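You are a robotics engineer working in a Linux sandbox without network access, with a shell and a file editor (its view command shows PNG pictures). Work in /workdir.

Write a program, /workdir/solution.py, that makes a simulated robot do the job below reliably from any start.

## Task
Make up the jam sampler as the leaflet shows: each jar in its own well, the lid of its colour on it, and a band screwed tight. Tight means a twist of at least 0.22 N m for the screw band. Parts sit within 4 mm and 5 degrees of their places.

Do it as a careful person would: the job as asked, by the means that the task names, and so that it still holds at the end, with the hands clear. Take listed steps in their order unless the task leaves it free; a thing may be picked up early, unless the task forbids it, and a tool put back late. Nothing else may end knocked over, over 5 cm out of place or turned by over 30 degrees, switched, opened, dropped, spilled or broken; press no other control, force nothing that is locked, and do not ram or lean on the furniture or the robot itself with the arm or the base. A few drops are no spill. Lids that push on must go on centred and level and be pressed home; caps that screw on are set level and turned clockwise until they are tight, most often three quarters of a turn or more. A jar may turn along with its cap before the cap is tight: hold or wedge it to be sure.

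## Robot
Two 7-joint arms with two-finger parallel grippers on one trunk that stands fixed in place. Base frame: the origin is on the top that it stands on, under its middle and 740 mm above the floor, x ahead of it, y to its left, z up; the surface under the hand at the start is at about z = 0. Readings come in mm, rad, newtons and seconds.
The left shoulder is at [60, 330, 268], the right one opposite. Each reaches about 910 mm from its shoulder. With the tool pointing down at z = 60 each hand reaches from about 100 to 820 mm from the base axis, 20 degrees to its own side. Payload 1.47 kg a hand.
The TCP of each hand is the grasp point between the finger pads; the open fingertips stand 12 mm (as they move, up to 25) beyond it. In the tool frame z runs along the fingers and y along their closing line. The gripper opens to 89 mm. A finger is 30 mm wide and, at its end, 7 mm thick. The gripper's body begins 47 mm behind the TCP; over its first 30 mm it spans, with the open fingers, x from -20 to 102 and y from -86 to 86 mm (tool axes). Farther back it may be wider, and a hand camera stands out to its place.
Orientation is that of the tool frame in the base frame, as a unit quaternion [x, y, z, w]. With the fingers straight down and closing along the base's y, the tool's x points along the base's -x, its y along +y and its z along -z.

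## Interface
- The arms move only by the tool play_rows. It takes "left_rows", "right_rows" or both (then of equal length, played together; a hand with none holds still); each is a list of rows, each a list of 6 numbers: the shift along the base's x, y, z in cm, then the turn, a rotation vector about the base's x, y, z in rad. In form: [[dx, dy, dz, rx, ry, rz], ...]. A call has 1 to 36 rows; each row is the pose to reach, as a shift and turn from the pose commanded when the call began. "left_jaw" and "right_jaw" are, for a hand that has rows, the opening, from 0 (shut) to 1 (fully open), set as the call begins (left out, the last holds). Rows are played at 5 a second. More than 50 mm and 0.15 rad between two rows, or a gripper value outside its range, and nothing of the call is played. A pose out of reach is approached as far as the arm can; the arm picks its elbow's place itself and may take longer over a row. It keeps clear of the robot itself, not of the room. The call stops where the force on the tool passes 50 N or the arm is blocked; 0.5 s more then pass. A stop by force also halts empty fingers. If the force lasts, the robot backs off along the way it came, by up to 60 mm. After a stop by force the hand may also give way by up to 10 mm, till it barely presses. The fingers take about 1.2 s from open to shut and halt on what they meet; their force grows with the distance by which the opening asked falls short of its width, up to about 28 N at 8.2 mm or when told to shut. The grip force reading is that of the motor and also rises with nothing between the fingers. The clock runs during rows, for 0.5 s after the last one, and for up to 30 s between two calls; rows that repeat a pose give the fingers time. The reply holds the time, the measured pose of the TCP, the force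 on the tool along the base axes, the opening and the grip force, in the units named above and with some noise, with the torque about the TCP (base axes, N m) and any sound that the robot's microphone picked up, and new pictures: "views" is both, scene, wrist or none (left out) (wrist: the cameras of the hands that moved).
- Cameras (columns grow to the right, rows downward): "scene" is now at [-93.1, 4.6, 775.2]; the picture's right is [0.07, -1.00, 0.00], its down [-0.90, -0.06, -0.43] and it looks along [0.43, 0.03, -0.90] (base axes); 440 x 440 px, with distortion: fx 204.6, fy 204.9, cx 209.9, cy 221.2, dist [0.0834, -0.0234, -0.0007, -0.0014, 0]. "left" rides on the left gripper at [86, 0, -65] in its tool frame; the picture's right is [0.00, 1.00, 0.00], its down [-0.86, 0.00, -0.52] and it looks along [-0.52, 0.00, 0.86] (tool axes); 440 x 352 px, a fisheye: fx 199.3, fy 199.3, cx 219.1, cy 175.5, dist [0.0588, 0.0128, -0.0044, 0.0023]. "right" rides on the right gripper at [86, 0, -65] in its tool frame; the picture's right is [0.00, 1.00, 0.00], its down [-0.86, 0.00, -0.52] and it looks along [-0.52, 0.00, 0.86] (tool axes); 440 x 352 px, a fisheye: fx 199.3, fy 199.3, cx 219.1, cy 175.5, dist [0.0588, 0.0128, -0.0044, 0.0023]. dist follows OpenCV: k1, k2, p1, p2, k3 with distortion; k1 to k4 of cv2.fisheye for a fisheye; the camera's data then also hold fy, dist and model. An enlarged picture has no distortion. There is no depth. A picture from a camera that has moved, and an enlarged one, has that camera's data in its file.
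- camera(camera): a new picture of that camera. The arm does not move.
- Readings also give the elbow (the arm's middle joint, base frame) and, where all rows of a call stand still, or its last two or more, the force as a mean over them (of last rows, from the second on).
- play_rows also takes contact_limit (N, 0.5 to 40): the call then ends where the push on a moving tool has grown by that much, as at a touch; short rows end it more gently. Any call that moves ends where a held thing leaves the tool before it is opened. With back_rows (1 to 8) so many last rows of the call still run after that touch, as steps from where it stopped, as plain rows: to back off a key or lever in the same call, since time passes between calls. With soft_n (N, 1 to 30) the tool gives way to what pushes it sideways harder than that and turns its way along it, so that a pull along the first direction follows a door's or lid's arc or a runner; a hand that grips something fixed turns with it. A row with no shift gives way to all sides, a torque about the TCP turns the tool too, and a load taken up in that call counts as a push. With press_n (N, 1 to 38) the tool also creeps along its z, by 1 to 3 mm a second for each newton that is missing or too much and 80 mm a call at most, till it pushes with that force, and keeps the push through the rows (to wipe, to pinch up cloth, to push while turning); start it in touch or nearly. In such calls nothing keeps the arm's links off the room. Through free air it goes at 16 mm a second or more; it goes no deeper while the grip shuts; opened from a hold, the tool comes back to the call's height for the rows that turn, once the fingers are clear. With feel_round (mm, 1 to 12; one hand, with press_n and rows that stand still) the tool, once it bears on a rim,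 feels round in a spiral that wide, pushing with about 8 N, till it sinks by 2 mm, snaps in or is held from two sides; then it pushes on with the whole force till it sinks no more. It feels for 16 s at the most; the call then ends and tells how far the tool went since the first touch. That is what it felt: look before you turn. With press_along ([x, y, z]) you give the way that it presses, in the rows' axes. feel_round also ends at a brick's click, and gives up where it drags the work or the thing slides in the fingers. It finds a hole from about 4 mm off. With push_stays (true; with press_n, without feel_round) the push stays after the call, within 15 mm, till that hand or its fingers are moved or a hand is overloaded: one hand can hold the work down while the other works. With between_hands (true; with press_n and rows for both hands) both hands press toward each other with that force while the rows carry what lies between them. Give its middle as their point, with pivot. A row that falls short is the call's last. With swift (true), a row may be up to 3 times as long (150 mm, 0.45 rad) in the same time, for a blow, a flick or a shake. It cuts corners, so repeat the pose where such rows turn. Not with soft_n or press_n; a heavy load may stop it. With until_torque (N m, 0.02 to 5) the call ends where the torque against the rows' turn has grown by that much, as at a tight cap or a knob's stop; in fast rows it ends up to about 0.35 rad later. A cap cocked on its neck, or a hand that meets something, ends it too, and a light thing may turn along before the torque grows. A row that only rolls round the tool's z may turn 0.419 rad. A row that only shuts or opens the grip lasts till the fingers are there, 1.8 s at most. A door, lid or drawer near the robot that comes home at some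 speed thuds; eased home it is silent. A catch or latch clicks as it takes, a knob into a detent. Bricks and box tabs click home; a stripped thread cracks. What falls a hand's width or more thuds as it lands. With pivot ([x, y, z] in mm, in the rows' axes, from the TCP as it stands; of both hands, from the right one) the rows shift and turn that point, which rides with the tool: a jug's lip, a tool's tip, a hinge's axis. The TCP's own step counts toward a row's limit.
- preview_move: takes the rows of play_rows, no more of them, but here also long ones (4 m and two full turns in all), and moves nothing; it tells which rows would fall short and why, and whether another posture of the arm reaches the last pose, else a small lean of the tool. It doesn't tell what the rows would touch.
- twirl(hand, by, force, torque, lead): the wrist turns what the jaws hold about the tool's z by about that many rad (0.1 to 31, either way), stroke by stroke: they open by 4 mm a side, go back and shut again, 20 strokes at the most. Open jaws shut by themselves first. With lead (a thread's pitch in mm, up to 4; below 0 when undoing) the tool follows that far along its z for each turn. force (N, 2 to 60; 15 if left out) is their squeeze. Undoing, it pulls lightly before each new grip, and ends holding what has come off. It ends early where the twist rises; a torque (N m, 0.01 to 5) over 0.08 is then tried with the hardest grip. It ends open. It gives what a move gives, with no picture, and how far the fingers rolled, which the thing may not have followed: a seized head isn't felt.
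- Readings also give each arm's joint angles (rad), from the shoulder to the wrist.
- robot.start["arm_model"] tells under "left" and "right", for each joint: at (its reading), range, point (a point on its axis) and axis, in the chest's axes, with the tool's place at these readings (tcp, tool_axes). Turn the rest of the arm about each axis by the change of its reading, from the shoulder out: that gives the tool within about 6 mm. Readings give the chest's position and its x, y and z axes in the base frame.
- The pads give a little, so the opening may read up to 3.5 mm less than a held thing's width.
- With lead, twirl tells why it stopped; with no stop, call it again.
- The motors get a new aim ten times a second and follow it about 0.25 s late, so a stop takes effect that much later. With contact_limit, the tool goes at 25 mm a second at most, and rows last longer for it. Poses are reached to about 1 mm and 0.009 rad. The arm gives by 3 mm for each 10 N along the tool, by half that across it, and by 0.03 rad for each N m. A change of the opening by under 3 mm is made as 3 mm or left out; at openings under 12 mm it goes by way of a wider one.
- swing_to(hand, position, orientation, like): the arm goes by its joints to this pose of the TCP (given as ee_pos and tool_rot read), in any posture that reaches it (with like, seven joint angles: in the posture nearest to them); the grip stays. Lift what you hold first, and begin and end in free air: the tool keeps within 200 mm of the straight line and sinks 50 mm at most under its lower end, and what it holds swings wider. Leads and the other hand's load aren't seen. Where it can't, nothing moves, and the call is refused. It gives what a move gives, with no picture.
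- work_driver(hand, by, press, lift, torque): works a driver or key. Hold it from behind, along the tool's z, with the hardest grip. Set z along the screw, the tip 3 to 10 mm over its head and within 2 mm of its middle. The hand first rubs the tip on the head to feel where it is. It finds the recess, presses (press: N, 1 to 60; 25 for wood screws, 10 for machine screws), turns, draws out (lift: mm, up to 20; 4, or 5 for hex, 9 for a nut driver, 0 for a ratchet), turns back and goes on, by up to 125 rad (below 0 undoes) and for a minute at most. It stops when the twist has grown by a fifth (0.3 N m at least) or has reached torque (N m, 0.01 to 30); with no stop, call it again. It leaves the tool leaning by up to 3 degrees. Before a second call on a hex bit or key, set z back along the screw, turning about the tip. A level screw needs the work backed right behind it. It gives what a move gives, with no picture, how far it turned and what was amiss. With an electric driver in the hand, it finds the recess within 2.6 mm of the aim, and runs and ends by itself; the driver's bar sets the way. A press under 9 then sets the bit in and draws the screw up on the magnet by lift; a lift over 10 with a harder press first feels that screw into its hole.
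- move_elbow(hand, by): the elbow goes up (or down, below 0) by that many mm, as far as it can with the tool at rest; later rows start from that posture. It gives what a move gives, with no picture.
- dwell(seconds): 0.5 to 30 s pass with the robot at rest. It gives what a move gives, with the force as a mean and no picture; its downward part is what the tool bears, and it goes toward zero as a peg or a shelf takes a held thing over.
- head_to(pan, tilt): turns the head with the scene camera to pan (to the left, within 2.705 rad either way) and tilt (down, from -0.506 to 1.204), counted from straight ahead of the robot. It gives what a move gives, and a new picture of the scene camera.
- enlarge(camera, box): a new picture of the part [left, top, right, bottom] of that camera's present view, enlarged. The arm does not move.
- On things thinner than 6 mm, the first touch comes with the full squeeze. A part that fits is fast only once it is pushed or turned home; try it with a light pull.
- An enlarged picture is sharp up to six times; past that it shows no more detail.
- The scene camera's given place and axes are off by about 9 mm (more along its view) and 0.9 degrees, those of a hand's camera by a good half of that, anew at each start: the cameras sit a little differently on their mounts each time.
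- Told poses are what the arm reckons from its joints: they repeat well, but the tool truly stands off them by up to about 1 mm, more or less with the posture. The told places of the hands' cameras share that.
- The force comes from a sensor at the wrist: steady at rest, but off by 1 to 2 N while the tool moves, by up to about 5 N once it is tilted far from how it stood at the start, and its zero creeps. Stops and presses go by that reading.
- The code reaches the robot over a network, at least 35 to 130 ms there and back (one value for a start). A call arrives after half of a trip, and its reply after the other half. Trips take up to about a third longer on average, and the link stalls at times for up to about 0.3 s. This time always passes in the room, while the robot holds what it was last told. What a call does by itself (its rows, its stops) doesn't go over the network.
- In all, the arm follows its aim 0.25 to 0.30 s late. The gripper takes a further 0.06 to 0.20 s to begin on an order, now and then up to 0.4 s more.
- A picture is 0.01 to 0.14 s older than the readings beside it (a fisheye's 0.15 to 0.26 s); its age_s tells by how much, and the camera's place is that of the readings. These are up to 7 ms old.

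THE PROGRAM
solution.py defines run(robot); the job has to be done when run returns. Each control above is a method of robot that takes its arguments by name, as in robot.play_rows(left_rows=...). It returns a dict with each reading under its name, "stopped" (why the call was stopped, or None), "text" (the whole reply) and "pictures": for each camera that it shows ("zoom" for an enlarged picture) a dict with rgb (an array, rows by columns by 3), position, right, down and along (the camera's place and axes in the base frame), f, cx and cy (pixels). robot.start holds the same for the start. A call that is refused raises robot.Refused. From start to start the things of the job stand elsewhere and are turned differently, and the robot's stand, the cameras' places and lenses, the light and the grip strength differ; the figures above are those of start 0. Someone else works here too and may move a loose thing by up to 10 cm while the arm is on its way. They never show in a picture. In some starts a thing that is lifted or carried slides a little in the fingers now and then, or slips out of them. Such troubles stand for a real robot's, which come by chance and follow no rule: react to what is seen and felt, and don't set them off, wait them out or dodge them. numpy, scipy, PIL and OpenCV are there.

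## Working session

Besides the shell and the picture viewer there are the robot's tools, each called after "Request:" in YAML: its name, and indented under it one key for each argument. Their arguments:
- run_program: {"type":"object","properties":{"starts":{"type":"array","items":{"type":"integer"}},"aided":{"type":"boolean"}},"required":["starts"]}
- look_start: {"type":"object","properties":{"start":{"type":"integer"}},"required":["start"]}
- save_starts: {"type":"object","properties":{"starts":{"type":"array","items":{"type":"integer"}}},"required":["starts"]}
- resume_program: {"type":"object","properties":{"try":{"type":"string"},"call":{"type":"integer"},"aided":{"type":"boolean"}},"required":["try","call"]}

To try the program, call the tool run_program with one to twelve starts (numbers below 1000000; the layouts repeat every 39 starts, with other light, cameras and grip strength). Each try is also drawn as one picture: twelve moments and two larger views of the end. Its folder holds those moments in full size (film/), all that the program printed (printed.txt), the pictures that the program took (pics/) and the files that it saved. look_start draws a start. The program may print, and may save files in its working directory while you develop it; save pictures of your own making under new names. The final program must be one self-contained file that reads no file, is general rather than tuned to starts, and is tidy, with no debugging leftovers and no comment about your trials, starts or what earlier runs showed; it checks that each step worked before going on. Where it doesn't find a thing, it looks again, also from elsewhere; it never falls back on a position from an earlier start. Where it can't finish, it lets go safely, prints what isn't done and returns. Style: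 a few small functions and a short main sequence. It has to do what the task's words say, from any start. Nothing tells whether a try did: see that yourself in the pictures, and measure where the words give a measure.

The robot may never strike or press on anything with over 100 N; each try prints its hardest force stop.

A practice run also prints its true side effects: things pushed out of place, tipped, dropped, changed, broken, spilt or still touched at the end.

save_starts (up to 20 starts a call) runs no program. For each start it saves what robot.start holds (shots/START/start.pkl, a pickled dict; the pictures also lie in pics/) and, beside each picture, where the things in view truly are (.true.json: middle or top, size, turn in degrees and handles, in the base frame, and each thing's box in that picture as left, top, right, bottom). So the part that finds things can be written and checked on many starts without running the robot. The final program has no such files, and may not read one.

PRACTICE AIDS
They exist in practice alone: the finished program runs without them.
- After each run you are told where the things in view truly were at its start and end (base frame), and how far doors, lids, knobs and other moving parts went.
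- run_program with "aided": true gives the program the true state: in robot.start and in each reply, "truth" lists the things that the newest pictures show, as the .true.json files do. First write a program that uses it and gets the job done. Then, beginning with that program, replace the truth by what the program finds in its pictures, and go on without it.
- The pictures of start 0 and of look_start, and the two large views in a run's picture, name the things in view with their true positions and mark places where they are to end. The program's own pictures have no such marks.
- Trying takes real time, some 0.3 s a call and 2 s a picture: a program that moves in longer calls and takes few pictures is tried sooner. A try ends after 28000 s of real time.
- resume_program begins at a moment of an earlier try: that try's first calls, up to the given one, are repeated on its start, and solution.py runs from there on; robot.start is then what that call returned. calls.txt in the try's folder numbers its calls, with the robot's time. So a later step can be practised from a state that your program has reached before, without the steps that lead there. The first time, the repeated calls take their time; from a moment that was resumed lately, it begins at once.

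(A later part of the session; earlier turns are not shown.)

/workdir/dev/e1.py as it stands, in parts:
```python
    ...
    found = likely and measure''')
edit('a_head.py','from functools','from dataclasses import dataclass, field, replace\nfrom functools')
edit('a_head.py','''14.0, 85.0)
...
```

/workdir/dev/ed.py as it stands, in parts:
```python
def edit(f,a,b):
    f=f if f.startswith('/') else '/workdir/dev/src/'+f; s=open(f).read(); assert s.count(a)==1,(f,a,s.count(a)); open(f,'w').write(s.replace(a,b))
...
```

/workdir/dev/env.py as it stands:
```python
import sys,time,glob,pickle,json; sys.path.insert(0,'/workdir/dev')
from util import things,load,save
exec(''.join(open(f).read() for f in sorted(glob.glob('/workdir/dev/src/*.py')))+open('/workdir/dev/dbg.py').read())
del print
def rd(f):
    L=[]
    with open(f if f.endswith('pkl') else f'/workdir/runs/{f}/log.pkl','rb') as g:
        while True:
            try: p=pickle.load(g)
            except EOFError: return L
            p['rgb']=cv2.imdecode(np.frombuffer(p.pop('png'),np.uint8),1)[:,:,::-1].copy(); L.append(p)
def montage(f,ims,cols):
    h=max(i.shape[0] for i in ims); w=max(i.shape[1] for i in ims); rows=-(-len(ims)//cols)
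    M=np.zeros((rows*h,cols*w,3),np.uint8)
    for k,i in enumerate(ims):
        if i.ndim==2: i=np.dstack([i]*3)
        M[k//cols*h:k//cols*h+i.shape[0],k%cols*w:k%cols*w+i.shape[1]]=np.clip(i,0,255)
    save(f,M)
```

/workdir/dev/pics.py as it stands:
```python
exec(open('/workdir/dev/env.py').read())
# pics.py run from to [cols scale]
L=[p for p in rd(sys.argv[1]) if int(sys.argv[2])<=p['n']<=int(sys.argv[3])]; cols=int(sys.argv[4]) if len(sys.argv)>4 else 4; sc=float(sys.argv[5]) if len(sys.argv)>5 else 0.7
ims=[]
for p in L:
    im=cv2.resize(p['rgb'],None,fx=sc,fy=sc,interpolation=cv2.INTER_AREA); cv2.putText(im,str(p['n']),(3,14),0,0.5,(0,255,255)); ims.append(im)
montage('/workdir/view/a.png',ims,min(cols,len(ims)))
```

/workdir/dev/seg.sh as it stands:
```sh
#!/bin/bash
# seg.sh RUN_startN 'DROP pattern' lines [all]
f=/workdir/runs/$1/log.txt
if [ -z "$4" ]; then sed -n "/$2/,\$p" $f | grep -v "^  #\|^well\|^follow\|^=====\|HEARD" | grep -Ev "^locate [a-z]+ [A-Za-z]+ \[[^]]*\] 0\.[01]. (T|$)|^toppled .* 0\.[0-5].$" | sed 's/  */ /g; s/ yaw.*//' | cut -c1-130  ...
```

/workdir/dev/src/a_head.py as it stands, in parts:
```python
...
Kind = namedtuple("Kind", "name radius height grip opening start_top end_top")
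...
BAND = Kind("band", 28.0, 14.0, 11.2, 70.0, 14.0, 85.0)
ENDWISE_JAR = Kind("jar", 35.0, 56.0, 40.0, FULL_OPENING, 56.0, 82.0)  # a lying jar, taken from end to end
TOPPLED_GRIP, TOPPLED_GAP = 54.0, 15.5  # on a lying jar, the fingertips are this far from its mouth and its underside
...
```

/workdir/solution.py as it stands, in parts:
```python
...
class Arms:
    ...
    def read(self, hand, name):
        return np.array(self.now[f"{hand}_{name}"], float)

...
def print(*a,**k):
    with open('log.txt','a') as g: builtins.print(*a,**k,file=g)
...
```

```bash
cd /workdir && dev/seg.sh 042_start16 "DROP ('jar', 'red')" 34 130; echo ....; dev/seg.sh 042_start7 "DROP aloft" 26 130
```

```text
DROP ('jar', 'red') True [171.1 413.9 178. 60.4 28.1]
 #65 t117 l n1 [171. 413.7 177.4] 60/28.1 F [-0.1 0.6 0.1] Tz 0.07 w 79.9 q [-0.5 -0.8 -0.3 2.8 -0. 1.6 0.4] left_jaw=0.90 
HEARD thud
 #66 t119 l n1 [171. 413.6 177.3] 60/28.1 F [-0.2 0.8 0.1] Tz 0.06 w 0.0 q [-0.5 -0.8 -0.3 2.8 -0. 1.6 0.4] left_jaw=0.00 
 #67 t121 l n1 [170.9 413.6 177.2] 60/28.1 F [-0.2 0.8 0.2] Tz 0.06 w 74.1 q [-0.5 -0.8 -0.3 2.8 -0. 1.6 0.4] left_jaw=0.83 
 #68 t122 l n5 [171.4 414.4 240.3] 60/28.1 F [0. 0. 0.5] Tz 0.03 w 88.7 q [-0.5 -0.8 -0.3 2.6 -0. 1.8 0.4] left_jaw=1.00 
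toppled [194.6 319.1 0. ] [-7.5 -8.9 5.4] 0.70 0.88
spotted jar red [175.1 325. 50. ] True 0.88 T[ 11.9 -13. 13. ] tilt 90 yaw -141.0
 #73 t128 l n16 [307. 157.5 262.1] -30/-0.1 F [-0.1 0.7 0.1] Tz 0.01 w 88.7 q [ 0.3 -0.6 0.3 2.5 0.2 1.3 -0.1] 
well [-2.2 0.3 -0. ] 0.96
well [-1.6 0.2 -0. ] 0.94
follow [ 2.4 -1.6 -0. ] [333.1 283.9 28. ] [311. 26.8 28. ]
===== jar red
plan left [188.8 311.7 43. 39.2 38. ]
 #79 preview left hand would fall short: row 18, 19 (row 18: the arm would meet the robot's body; short by 30.0 mm and 0.0 rad; no
 #80 preview left hand would fall short: row 22, 23 (row 22: the arm would meet the robot's body; short by 30.0 mm and 0.0 rad; no
 #81 preview left hand would fall short: row 24, 25 (row 24: the arm would meet the robot's body; short by 30.0 mm and 0.0 rad; no
 #82 preview left hand would fall short: row 28, 29 (row 28: the arm would meet the robot's body; short by 30.0 mm and 0.0 rad; no
 #84 t136 l n21 [186.4 709.7 320. ] 71/0.2 F [-0.2 0.1 0. ] Tz 0.01 w 88.7 q [-0.6 -0.3 -0.6 2. -0.2 1.4 0.2] 
 #85 preview left hand would fall short: row 19, 20 (row 19: the arm would meet the robot's body; short by 30.0 mm and 0.0 rad; no
 #86 preview left hand would fall short: row 20, 21 (row 20: the arm would meet the robot's body; short by 30.0 mm and 0.0 rad; no
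 #87 preview left hand would fall short: row 23, 24 (row 23: the arm would meet the robot's body; short by 30.0 mm and 0.0 rad; no
 #88 preview left hand would fall short: row 24, 25 (row 24: the arm would meet the robot's body; short by 30.0 mm and 0.0 rad; no
 #89 preview left hand would fall short: row 24, 25 (row 24: the arm would meet the robot's body; short by 30.0 mm and 0.0 rad; no
 #90 preview left hand would fall short: row 25, 26 (row 25: the arm would meet the robot's body; short by 30.0 mm and 0.0 rad; no
plan left [ 187.6 310.7 42.9 -140.8 -28. ]
 #91 preview left hand would fall short: row 34, 35, 36 (row 34: the arm would meet the robot's body; short by 10.0 mm and 0.0 rad
 #92 preview left hand would fall short: row 34, 35, 36 (row 34: the arm would meet the robot's body; short by 10.0 mm and 0.0 rad
 #93 preview left hand would fall short: row 34, 35, 36 (row 34: the arm would meet the robot's body; short by 10.0 mm and 0.0 rad
 #94 preview left hand would fall short: row 34, 35, 36 (row 34: the arm would meet the robot's body; short by 10.0 mm and 0.0 rad
 #95 preview left hand would fall short: row 34, 35, 36 (row 34: the arm would meet the robot's body; short by 9.0 mm and 0.0 rad;
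 #96 preview left hand would fall short: row 34, 35, 36 (row 34: the arm would meet the robot's body; short by 9.0 mm and 0.0 rad;
 #97 preview left hand would fall short: row 34, 35, 36 (row 34: the arm would meet the robot's body; short by 10.0 mm and 0.0 rad
 #98 preview left hand would fall short: row 34, 35, 36 (row 34: the arm would meet the robot's body; short by 10.0 mm and 0.0 rad
....
DROP aloft [329.5 240.5 264.5 17.3 14.9]
 #513 t908 l n1 [329.5 240.5 264.4] 17/14.9 F [ 0.8 -0.2 0.7] Tz -0.03 w 79.5 q [-0.1 -0.5 0.2 2.4 0.2 1.5 0.4] left_jaw=0.90 
HEARD thud, thud
 #514 t910 l n1 [329.5 240.5 264.3] 17/14.9 F [ 1.3 -0.1 0.6] Tz -0.03 w 0.0 q [-0.1 -0.5 0.2 2.4 0.2 1.5 0.4] left_jaw=0.00 
 #515 t912 l n1 [329.5 240.5 264.2] 17/14.9 F [1.2 0.1 0.6] Tz -0.02 w 69.5 q [-0.1 -0.5 0.2 2.4 0.2 1.5 0.4] left_jaw=0.79 
 #516 t914 l n4 [329.5 240.7 240.2] 17/14.9 F [1.4 0. 0.9] Tz -0.03 w 88.5 q [-0.1 -0.5 0.2 2.4 0.2 1.4 0.4] left_jaw=1.00 
 #519 t916 l n8 [295.1 280.2 262.3] -10/0.3 F [0.4 0.2 0.9] Tz -0.02 w 88.5 q [ 0. -0.9 0.1 2.6 0.1 1.4 -0.1] 
locate band red [272.7 417.2 85. ] 1.00 [-0.7 0.1 -0. ] [-0. 0.] 0.88 T[ 1. -0.3 0. ] tilt 0 yaw 132.0
locate band green [281.3 159.4 85. ] 1.00 [ 3.6 0.7 -0. ] [-0. -0.] 0.83 T[ 1.1 -0.1 0. ] tilt 0 yaw -75.0
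follow [-1.9 1. 6.3] [272. 417.3 85. ] [284.9 160.1 85. ]
===== band purple
plan left [276.7 330.6 99.4 -50. 15. ]
 #526 t922 l n11 [276.4 331. 145.1] -50/15.0 F [0.5 0.4 1.3] Tz 0.0 w 69.5 q [ 0.1 -0.7 0. 2.8 -0.2 1.2 -0.6] left_jaw=0.79 
locate band purple [276.8 330.4 85. ] 0.00 T[ 4.2 -86.4 0. ] tilt 0 yaw -33.0
locate band purple [276.8 330.4 85. ] 0.00 T[ 4.2 -86.4 0. ] tilt 0 yaw -33.0
locate band purple [276.8 330.4 85. ] 0.00 T[ 4.2 -86.4 0. ] tilt 0 yaw -33.0
 #529 t925 l n6 [276.4 331.3 240.4] -50/15.0 F [ 0.6 -0.1 1.2] Tz 0.01 w 88.5 q [ 0.1 -0.8 0. 2.6 -0.2 1.5 -0.7] left_jaw=1.00 
===== band purple
 #532 t930 l n19 [186.1 709.7 319.7] 72/0.0 F [0.6 0.3 0.9] Tz -0.02 w 88.5 q [-0.6 -0.3 -0.5 2.1 -0.2 1.4 0.1] 
 #533 t932 l n5 [139.7 757.2 319.8] 79/0.0 F [0.9 0. 0.9] Tz -0.01 w 88.5 q [-0.7 -0.2 -0.6 1.9 -0.1 1.4 0.1] left_jaw=1.00 
 #535 t935 l n10 [331.2 574.9 320.1] 42/-0.4 F [ 0.4 -0.1 0.7] Tz -0.01 w 88.5 q [-0.4 -0.4 -0.3 2.2 -0.1 1.4 0.1] left_jaw=1.00 
locate band purple [461.5 173.7 14. ] 0.45 [ 5.2 -11.5 0. ] [-0. -0.] 0.31 T[ 0.3 12.8 21. ] tilt 90 yaw 158.0
locate band purple [461.5 173.7 14. ] 0.47 [-9.2 84.9 77.4] [14.4 0.5] 0.46 T[ 14.8 -83.7 -56.4] tilt 90 yaw 158.0
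locate band purple [461.5 173.7 14. ] 0.47 [-5. 91.4 85.2] [-5.1 11.9] 0.43 T[ 10.5 -90.1 -64.2] tilt 90 yaw 158.0
locate band purple [459.6 236. 73. ] 0.34 [ 7.3 -15.1 0. ] [-0. 0.] 0.38 T[ 0.1 -46. -38. ] tilt 90 yaw 158.0
locate band purple [459.6 236. 73. ] 0.47 [ 5.9 -58.9 -47.8] [-2.7 -1.3] 0.33 T[ 1.5 -2.1 9.8] tilt 90 yaw 158.0
```

```bash
cd /workdir && sed -n '/DROP aloft/,$p' runs/042_start7/log.txt | grep "^toppled\|^spotted\|^plan\|^=====\|^gripped\|^handed" | sed 's/  */ /g' | cut -c1-110 | head -40; python3 dev/pics.py 042_start7 534 548; sed -n 606,618p runs/042_start6/log.txt | sed 's/  */ /g' | cut -c1-170
```

```text
===== band purple
plan left [276.7 330.6 99.4 -50. 15. ]
===== band purple
toppled [459.3 145.5 0. ] [-5.1 0.1 1.2] 0.39 0.78
spotted band purple [447.1 128. 26.7] True 0.78 T[19.9 47. 8.3] tilt 90 yaw 158.0
toppled [457.6 148.1 0. ] [-3.7 -2. 1.2] 0.51 0.97
plan right [454.2 145.6 38.5 158.3 0. ]
toppled [456.3 139.1 0. ] [-2.2 5.2 1.2] 0.66 0.99
spotted band purple [446.9 126.7 26.7] True 0.99 T[19.1 46.3 8.3] tilt 90 yaw 158.0
===== band purple
plan right [452. 145.2 43. 157.9 38. ]
toppled [456.3 138.7 0. ] [-3.1 5. 1.2] 0.66 0.97
spotted band purple [445.9 126.2 26.7] True 0.97 T[20.1 45.8 8.3] tilt 90 yaw 158.0
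===== band purple
plan right [451.2 144.5 43. 157.3 38. ]
toppled [450.9 142.2 0. ] [ 7.4 -1.4 1.2] 0.67 0.72
spotted band purple [451. 123.3 26.7] True 0.72 T[15. 48.7 8.3] tilt 90 yaw 157.0
===== band purple
===== band purple
toppled [458.9 176.3 0. ] [13.8 -9. 4.7] 0.36 0.47
toppled [445.3 145. 0. ] [ 6.2 -1.9 1.2] 0.54 0.89
spotted band purple [444.4 125.5 26.7] True 0.89 T[21.6 46.5 8.3] tilt 90 yaw 157.0
toppled [434.3 149.3 0. ] [19.7 -6.4 1.2] 0.41 0.83
plan right [451.5 143.1 38.5 158. 0. ]
toppled [452.9 139.3 0. ] [-0. 1.3 1.2] 0.66 0.99
spotted band purple [445.7 123. 26.7] True 0.99 T[19.3 47. 8.3] tilt 90 yaw 158.0
===== band purple
plan right [452.9 140.6 38.5 157.8 0. ]
toppled [458.4 135.1 0. ] [-6.2 4.2 1.2] 0.66 0.99
spotted band purple [444.9 121.8 26.7] True 0.99 T[19.1 46.2 8.3] tilt 90 yaw 158.0
===== band purple
plan right [452.2 139.3 38.5 157.3 0. ]
toppled [452.2 134.6 0. ] [-0.6 3. 1.2] 0.63 1.00
spotted band purple [444.3 120.1 26.7] True 1.00 T[19.7 46.9 8.3] tilt 90 yaw 158.0
===== band purple
plan right [451.6 137.6 38.5 157.3 0. ]
toppled [451.4 133.6 0. ] [-0.4 3. 1.2] 0.64 0.99
spotted band purple [443.5 119.2 26.7] True 0.99 T[19.5 45.8 8.3] tilt 90 yaw 157.0
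===== band purple
plan right [451. 136.6 38.5 156.8 0. ]
 #850 t1113 r n5 [369.9 -60.9 230.1] 90/-89.8 F [-1.7 0.7 -1. ] Tz -0.26 w 54.8 q [ 1.6 -1.7 -1.8 2.8 -0.4 0.3 -1.4] 
handed True T[ 0. 35.6 34.4] tilt 90 yaw 0.0
 #852 t1118 l n23 [186.1 709.8 319.6] 72/0.1 F [0.4 0.4 0.5] Tz 0.01 w 74.0 q [-0.5 -0.3 -0.6 2. -0.2 1.4 0.2] 
 #853 t1121 r n0 [370.1 -60.8 230. ] 90/-89.8 F [-1.6 0.7 -1.1] Tz -0.25 w 54.8 q [ 1.7 -1.1 -1.5 2.7 1.1 0.6 -2.5] hand=right by=200 
 #855 t1125 r n16 [ 155.8 -104.9 194.3] 70/-0.4 F [-0.4 0.3 0.3] Tz -0.01 w 54.8 q [ 0.8 -0.9 0.3 2.8 0.3 1.2 -0.3] 
held [-1.5 -0.6 0. ] [-0.3 -0.8] 0.94 T[-0.9 -0.2 -1.2] tilt 1 yaw -32.0
well [-6.7 -8.5 0. ] 0.33
 #859 t1128 r n7 [ 155.9 -103.4 195.4] 40/-0.0 F [-0.6 0. 0.2] Tz -0.01 w 54.8 q [ 0.7 -0.9 0.4 2.8 0.4 1.2 0.1] 
held [-0.9 0.1 -0.2] [ 0.1 -0.4] 0.84 T[-0.8 -0. -1.1] tilt 0 yaw -62.0
well [ 0.3 -0.2 -0. ] 0.54
 #862 t1131 r n6 [159. -97.7 130. ] 40/-0.7 F [-2. -0.5 2.8] Tz 0.02 w 56.0 q [ 0.7 -0.8 0.5 2.9 0.5 1. 0.1] row 5 (right hand): the force on the tool passed its limit at
FAIL purple jar in its well an arm ran into something
 #864 t1135 r n16 [440.4 123.4 194.3] 0/-0.1 F [-0.7 0.5 -1.7] Tz -0.01 w 56.4 q [ 0.4 0.5 0.6 1.5 -0.3 1.2 1.1] 
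```

View /workdir/view/a.png

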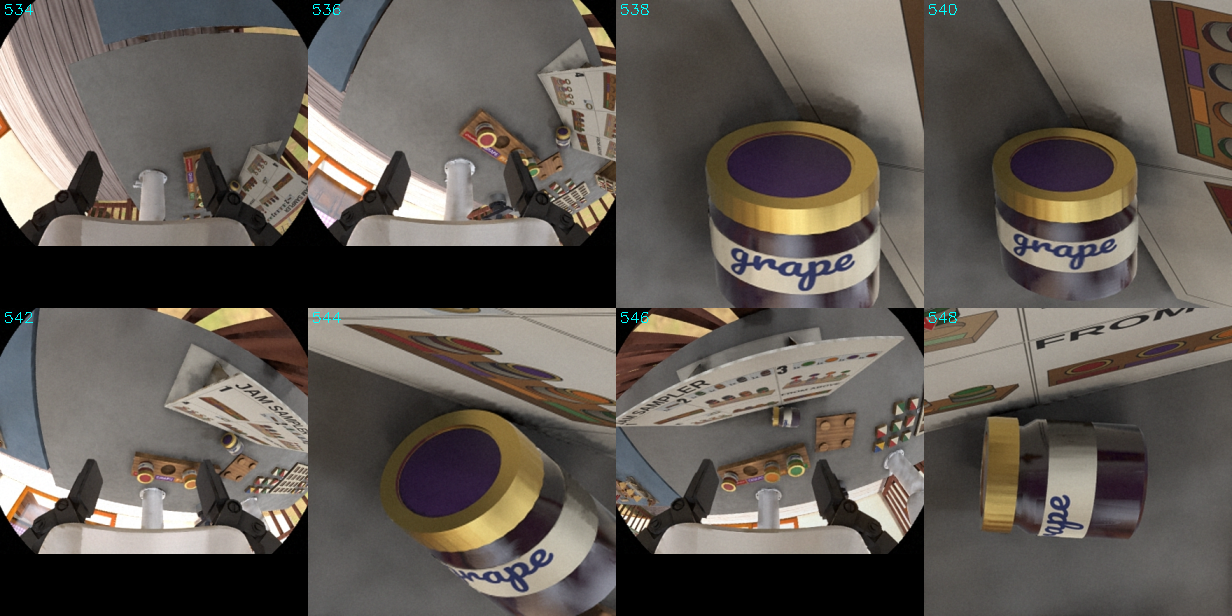

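```bash
cd /workdir && sed -n '/DROP aloft/,$p' runs/042_start7/log.txt | sed -n '/^plan right/,$p' | sed 's/  */ /g' | cut -c1-230 | head -24
```

```text
plan right [454.2 145.6 38.5 158.3 0. ]
 #566 t978 r n21 [454.5 146.2 123. ] 158/0.1 F [-0.3 -0.2 0.2] Tz 0.0 w 88.8 q [ 0.7 0.6 0.3 1.5 -0.2 1. -1.8] right_jaw=1.00 
 #567 t982 r n19 [454.8 145.2 38.8] 158/-0.1 F [-0.3 0. 0.3] Tz 0.01 w 88.8 q [ 0.7 0.7 0.3 1.6 -0.2 0.9 -1.7] act_limit=5 
 #568 t988 r n1 [454.6 145.7 39.5] 158/-0.1 F [-0.2 -0.2 0.4] Tz 0.01 w 73.2 q [ 0.7 0.7 0.3 1.6 -0.2 0.9 -1.7] right_jaw=0.00 
 #569 t989 r n1 [454.6 145.7 39.4] 158/-0.1 F [-0.4 -0.1 0. ] Tz 0.01 w 88.8 q [ 0.7 0.7 0.3 1.6 -0.2 0.9 -1.7] right_jaw=1.00 
 #570 t991 r n6 [453.9 145.3 159.4] 158/0.1 F [-0.2 -0.3 0. ] Tz 0.01 w 88.8 q [ 0.7 0.6 0.3 1.5 -0.2 1.1 -1.8] 
 #571 t993 r n5 [454.3 145.2 240.3] 158/0.1 F [-0.4 -0.1 0. ] Tz 0.02 w 88.8 q [ 0.7 0.5 0.3 1.3 -0.2 1.3 -1.8] right_jaw=1.00 
toppled [456.3 139.1 0. ] [-2.2 5.2 1.2] 0.66 0.99
spotted band purple [446.9 126.7 26.7] True 0.99 T[19.1 46.3 8.3] tilt 90 yaw 158.0
===== band purple
plan right [452. 145.2 43. 157.9 38. ]
 #576 t997 r n8 [452.3 145.3 260.8] 158/37.6 F [-0.4 -0.5 0.9] Tz 0.07 w 88.8 q [ 1. 0.4 0.2 1.5 -0.8 1.3 -1.4] right_jaw=1.00 
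 #577 t1006 r n36 [451.3 145.1 42.9] 158/38.1 F [ 0. -0.5 1.1] Tz 0.07 w 88.8 q [ 1. 0.7 0.1 1.7 -1. 0.9 -1. ] act_limit=5 
 #578 t1012 r n1 [451.3 145.5 43.4] 158/38.2 F [-0.3 -0.6 1.1] Tz 0.06 w 73.2 q [ 1. 0.7 0.1 1.7 -1. 1. -1. ] right_jaw=0.00 
 #579 t1013 r n1 [451.3 145.5 43.3] 158/38.2 F [-0.3 -0.6 0.6] Tz 0.08 w 88.8 q [ 1. 0.7 0.1 1.7 -1. 1. -1. ] right_jaw=1.00 
 #580 t1015 r n6 [451.6 145.5 159.8] 158/38.2 F [-0.4 -0.6 0.7] Tz 0.08 w 88.8 q [ 1. 0.5 0.2 1.6 -0.9 1.1 -1.2] 
 #581 t1017 r n5 [451.1 145.2 240.3] 158/38.5 F [-0.3 -0.7 0.6] Tz 0.09 w 88.8 q [ 1. 0.4 0.2 1.6 -0.8 1.2 -1.3] right_jaw=1.00 
toppled [456.3 138.7 0. ] [-3.1 5. 1.2] 0.66 0.97
spotted band purple [445.9 126.2 26.7] True 0.97 T[20.1 45.8 8.3] tilt 90 yaw 158.0
===== band purple
plan right [451.2 144.5 43. 157.3 38. ]
 #586 t1020 r n4 [451.5 144.6 260.4] 157/37.9 F [-0.1 -0.4 0.8] Tz 0.05 w 88.8 q [ 1. 0.4 0.2 1.5 -0.8 1.3 -1.4] right_jaw=1.00 
 #587 t1029 r n36 [451.3 144.7 43.1] 157/37.9 F [-0.4 -0.4 1. ] Tz 0.06 w 88.8 q [ 1. 0.7 0.1 1.7 -0.9 0.9 -1. ] act_limit=5 
 #588 t1035 r n1 [451.3 144.8 43.5] 157/37.8 F [-0.2 -0.7 1.2] Tz 0.08 w 73.2 q [ 1. 0.7 0.1 1.7 -0.9 0.9 -1. ] right_jaw=0.00 
```

```bash
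cd /workdir/dev && python3 - <<'E'
from ed import *
edit('a_head.py','ENDWISE_JAR = Kind("jar", 35.0,','ENDWISE_JAR = Kind("jar", 36.0,')
E
cd .. && dev/build.sh final && cp -r dev/src dev/src_043 && awk 'length>120 {print "long", FNR}' solution.py; grep -n "dbg\|truth\|TAG\|ERR\|open(\|pickle\|print(" solution.py; grep -n "#" solution.py | cut -c1-150; python3 -m pyflakes solution.py 2>&1 | head; python3 - <<'E'
import ast,re
s=open('/workdir/solution.py').read(); t=ast.parse(s)
names=[n.name for n in ast.walk(t) if isinstance(n,(ast.FunctionDef,ast.ClassDef))]+[x.id for n in t.body if isinstance(n,ast.Assign) for x in ast.walk(n.targets[0]) if isinstance(x,ast.Name)]
print('unused',[n for n in set(names) if len(re.findall(r'\b'+n+r'\b',s))<2])
print(sorted(((n.end_lineno-n.lineno+1,n.name) for n in ast.walk(t) if isinstance(n,ast.FunctionDef)),reverse=True)[:6])
E
```

```text
1509 solution.py
1506:            print("Done:", steps.pop(0)[0])
1508:        print(f"Stopped: {problem}. Not done:", "; ".join(description for description, _ in steps))
29:# grip: depth of the fingertips under the top; start_top, end_top: height of the top before and after placing
34:ENDWISE_JAR = Kind("jar", 36.0, 56.0, 40.0, FULL_OPENING, 56.0, 82.0)  # a lying jar, taken from end to end
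35:TOPPLED_GRIP, TOPPLED_GAP = 54.0, 15.5  # on a lying jar, the fingertips are this far from its mouth and its underside
42:# ---------------------------------------------------------------- geometry
193:# ---------------------------------------------------------------- cameras
195:# the hues in degrees at which a tint begins, is full from, is full to and ends; then the saturations that it needs
326:# ---------------------------------------------------------------- finding things
526:# circular edges that a camera sees: radius, depth under the top, and the arc, counted from the side that faces it
579:# ---------------------------------------------------------------- planning
634:        self.clutter = []  # posts (x, y, radius, top) where the fingertips met something
635:        self.lane = []  # values of y between which the back of the table belongs to this job
636:        self.filled = {}  # for each colour, the kind of part that was last put at its well
784:# ---------------------------------------------------------------- moving
953:# ---------------------------------------------------------------- looking
956:WIDEST_LANE = 665.0  # things farther to the side of the leaflet than this are likely to belong to other jobs
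1109:# ---------------------------------------------------------------- picking and placing
1113:CLOSE_UP_OFFSET = (0.7, 0.0, 0.9)  # a part between the fingers looks this much farther off and lower than it is
1115:# origin: the pose at which to put the part back; top and axis: the part's, in the tool frame
1215:        if part.fallen and part.kind is LID:  # its thin rim lies on the table, so the fingertips have to stay down
1326:        if not (self.hold and self.still_held()):  # a lost part may have dropped into its place
1363:# ---------------------------------------------------------------- screwing
1365:TWISTS = [0.42, 0.38, 0.32, 0.3, 0.28] + [0.25] * 7  # N m that are enough after each stroke; a weak grip slips early
1366:ALOFT = np.array([330.0, 240.0, 300.0])  # high enough for a level hand's wrist to clear the other jars
1483:# ---------------------------------------------------------------- the job
python3.13: No module named pyflakes
unused []
[(23, 'likeness'), (21, 'place'), (21, 'fit_mount'), (19, 'pick'), (18, 'routes'), (18, 'hand_over')]
```

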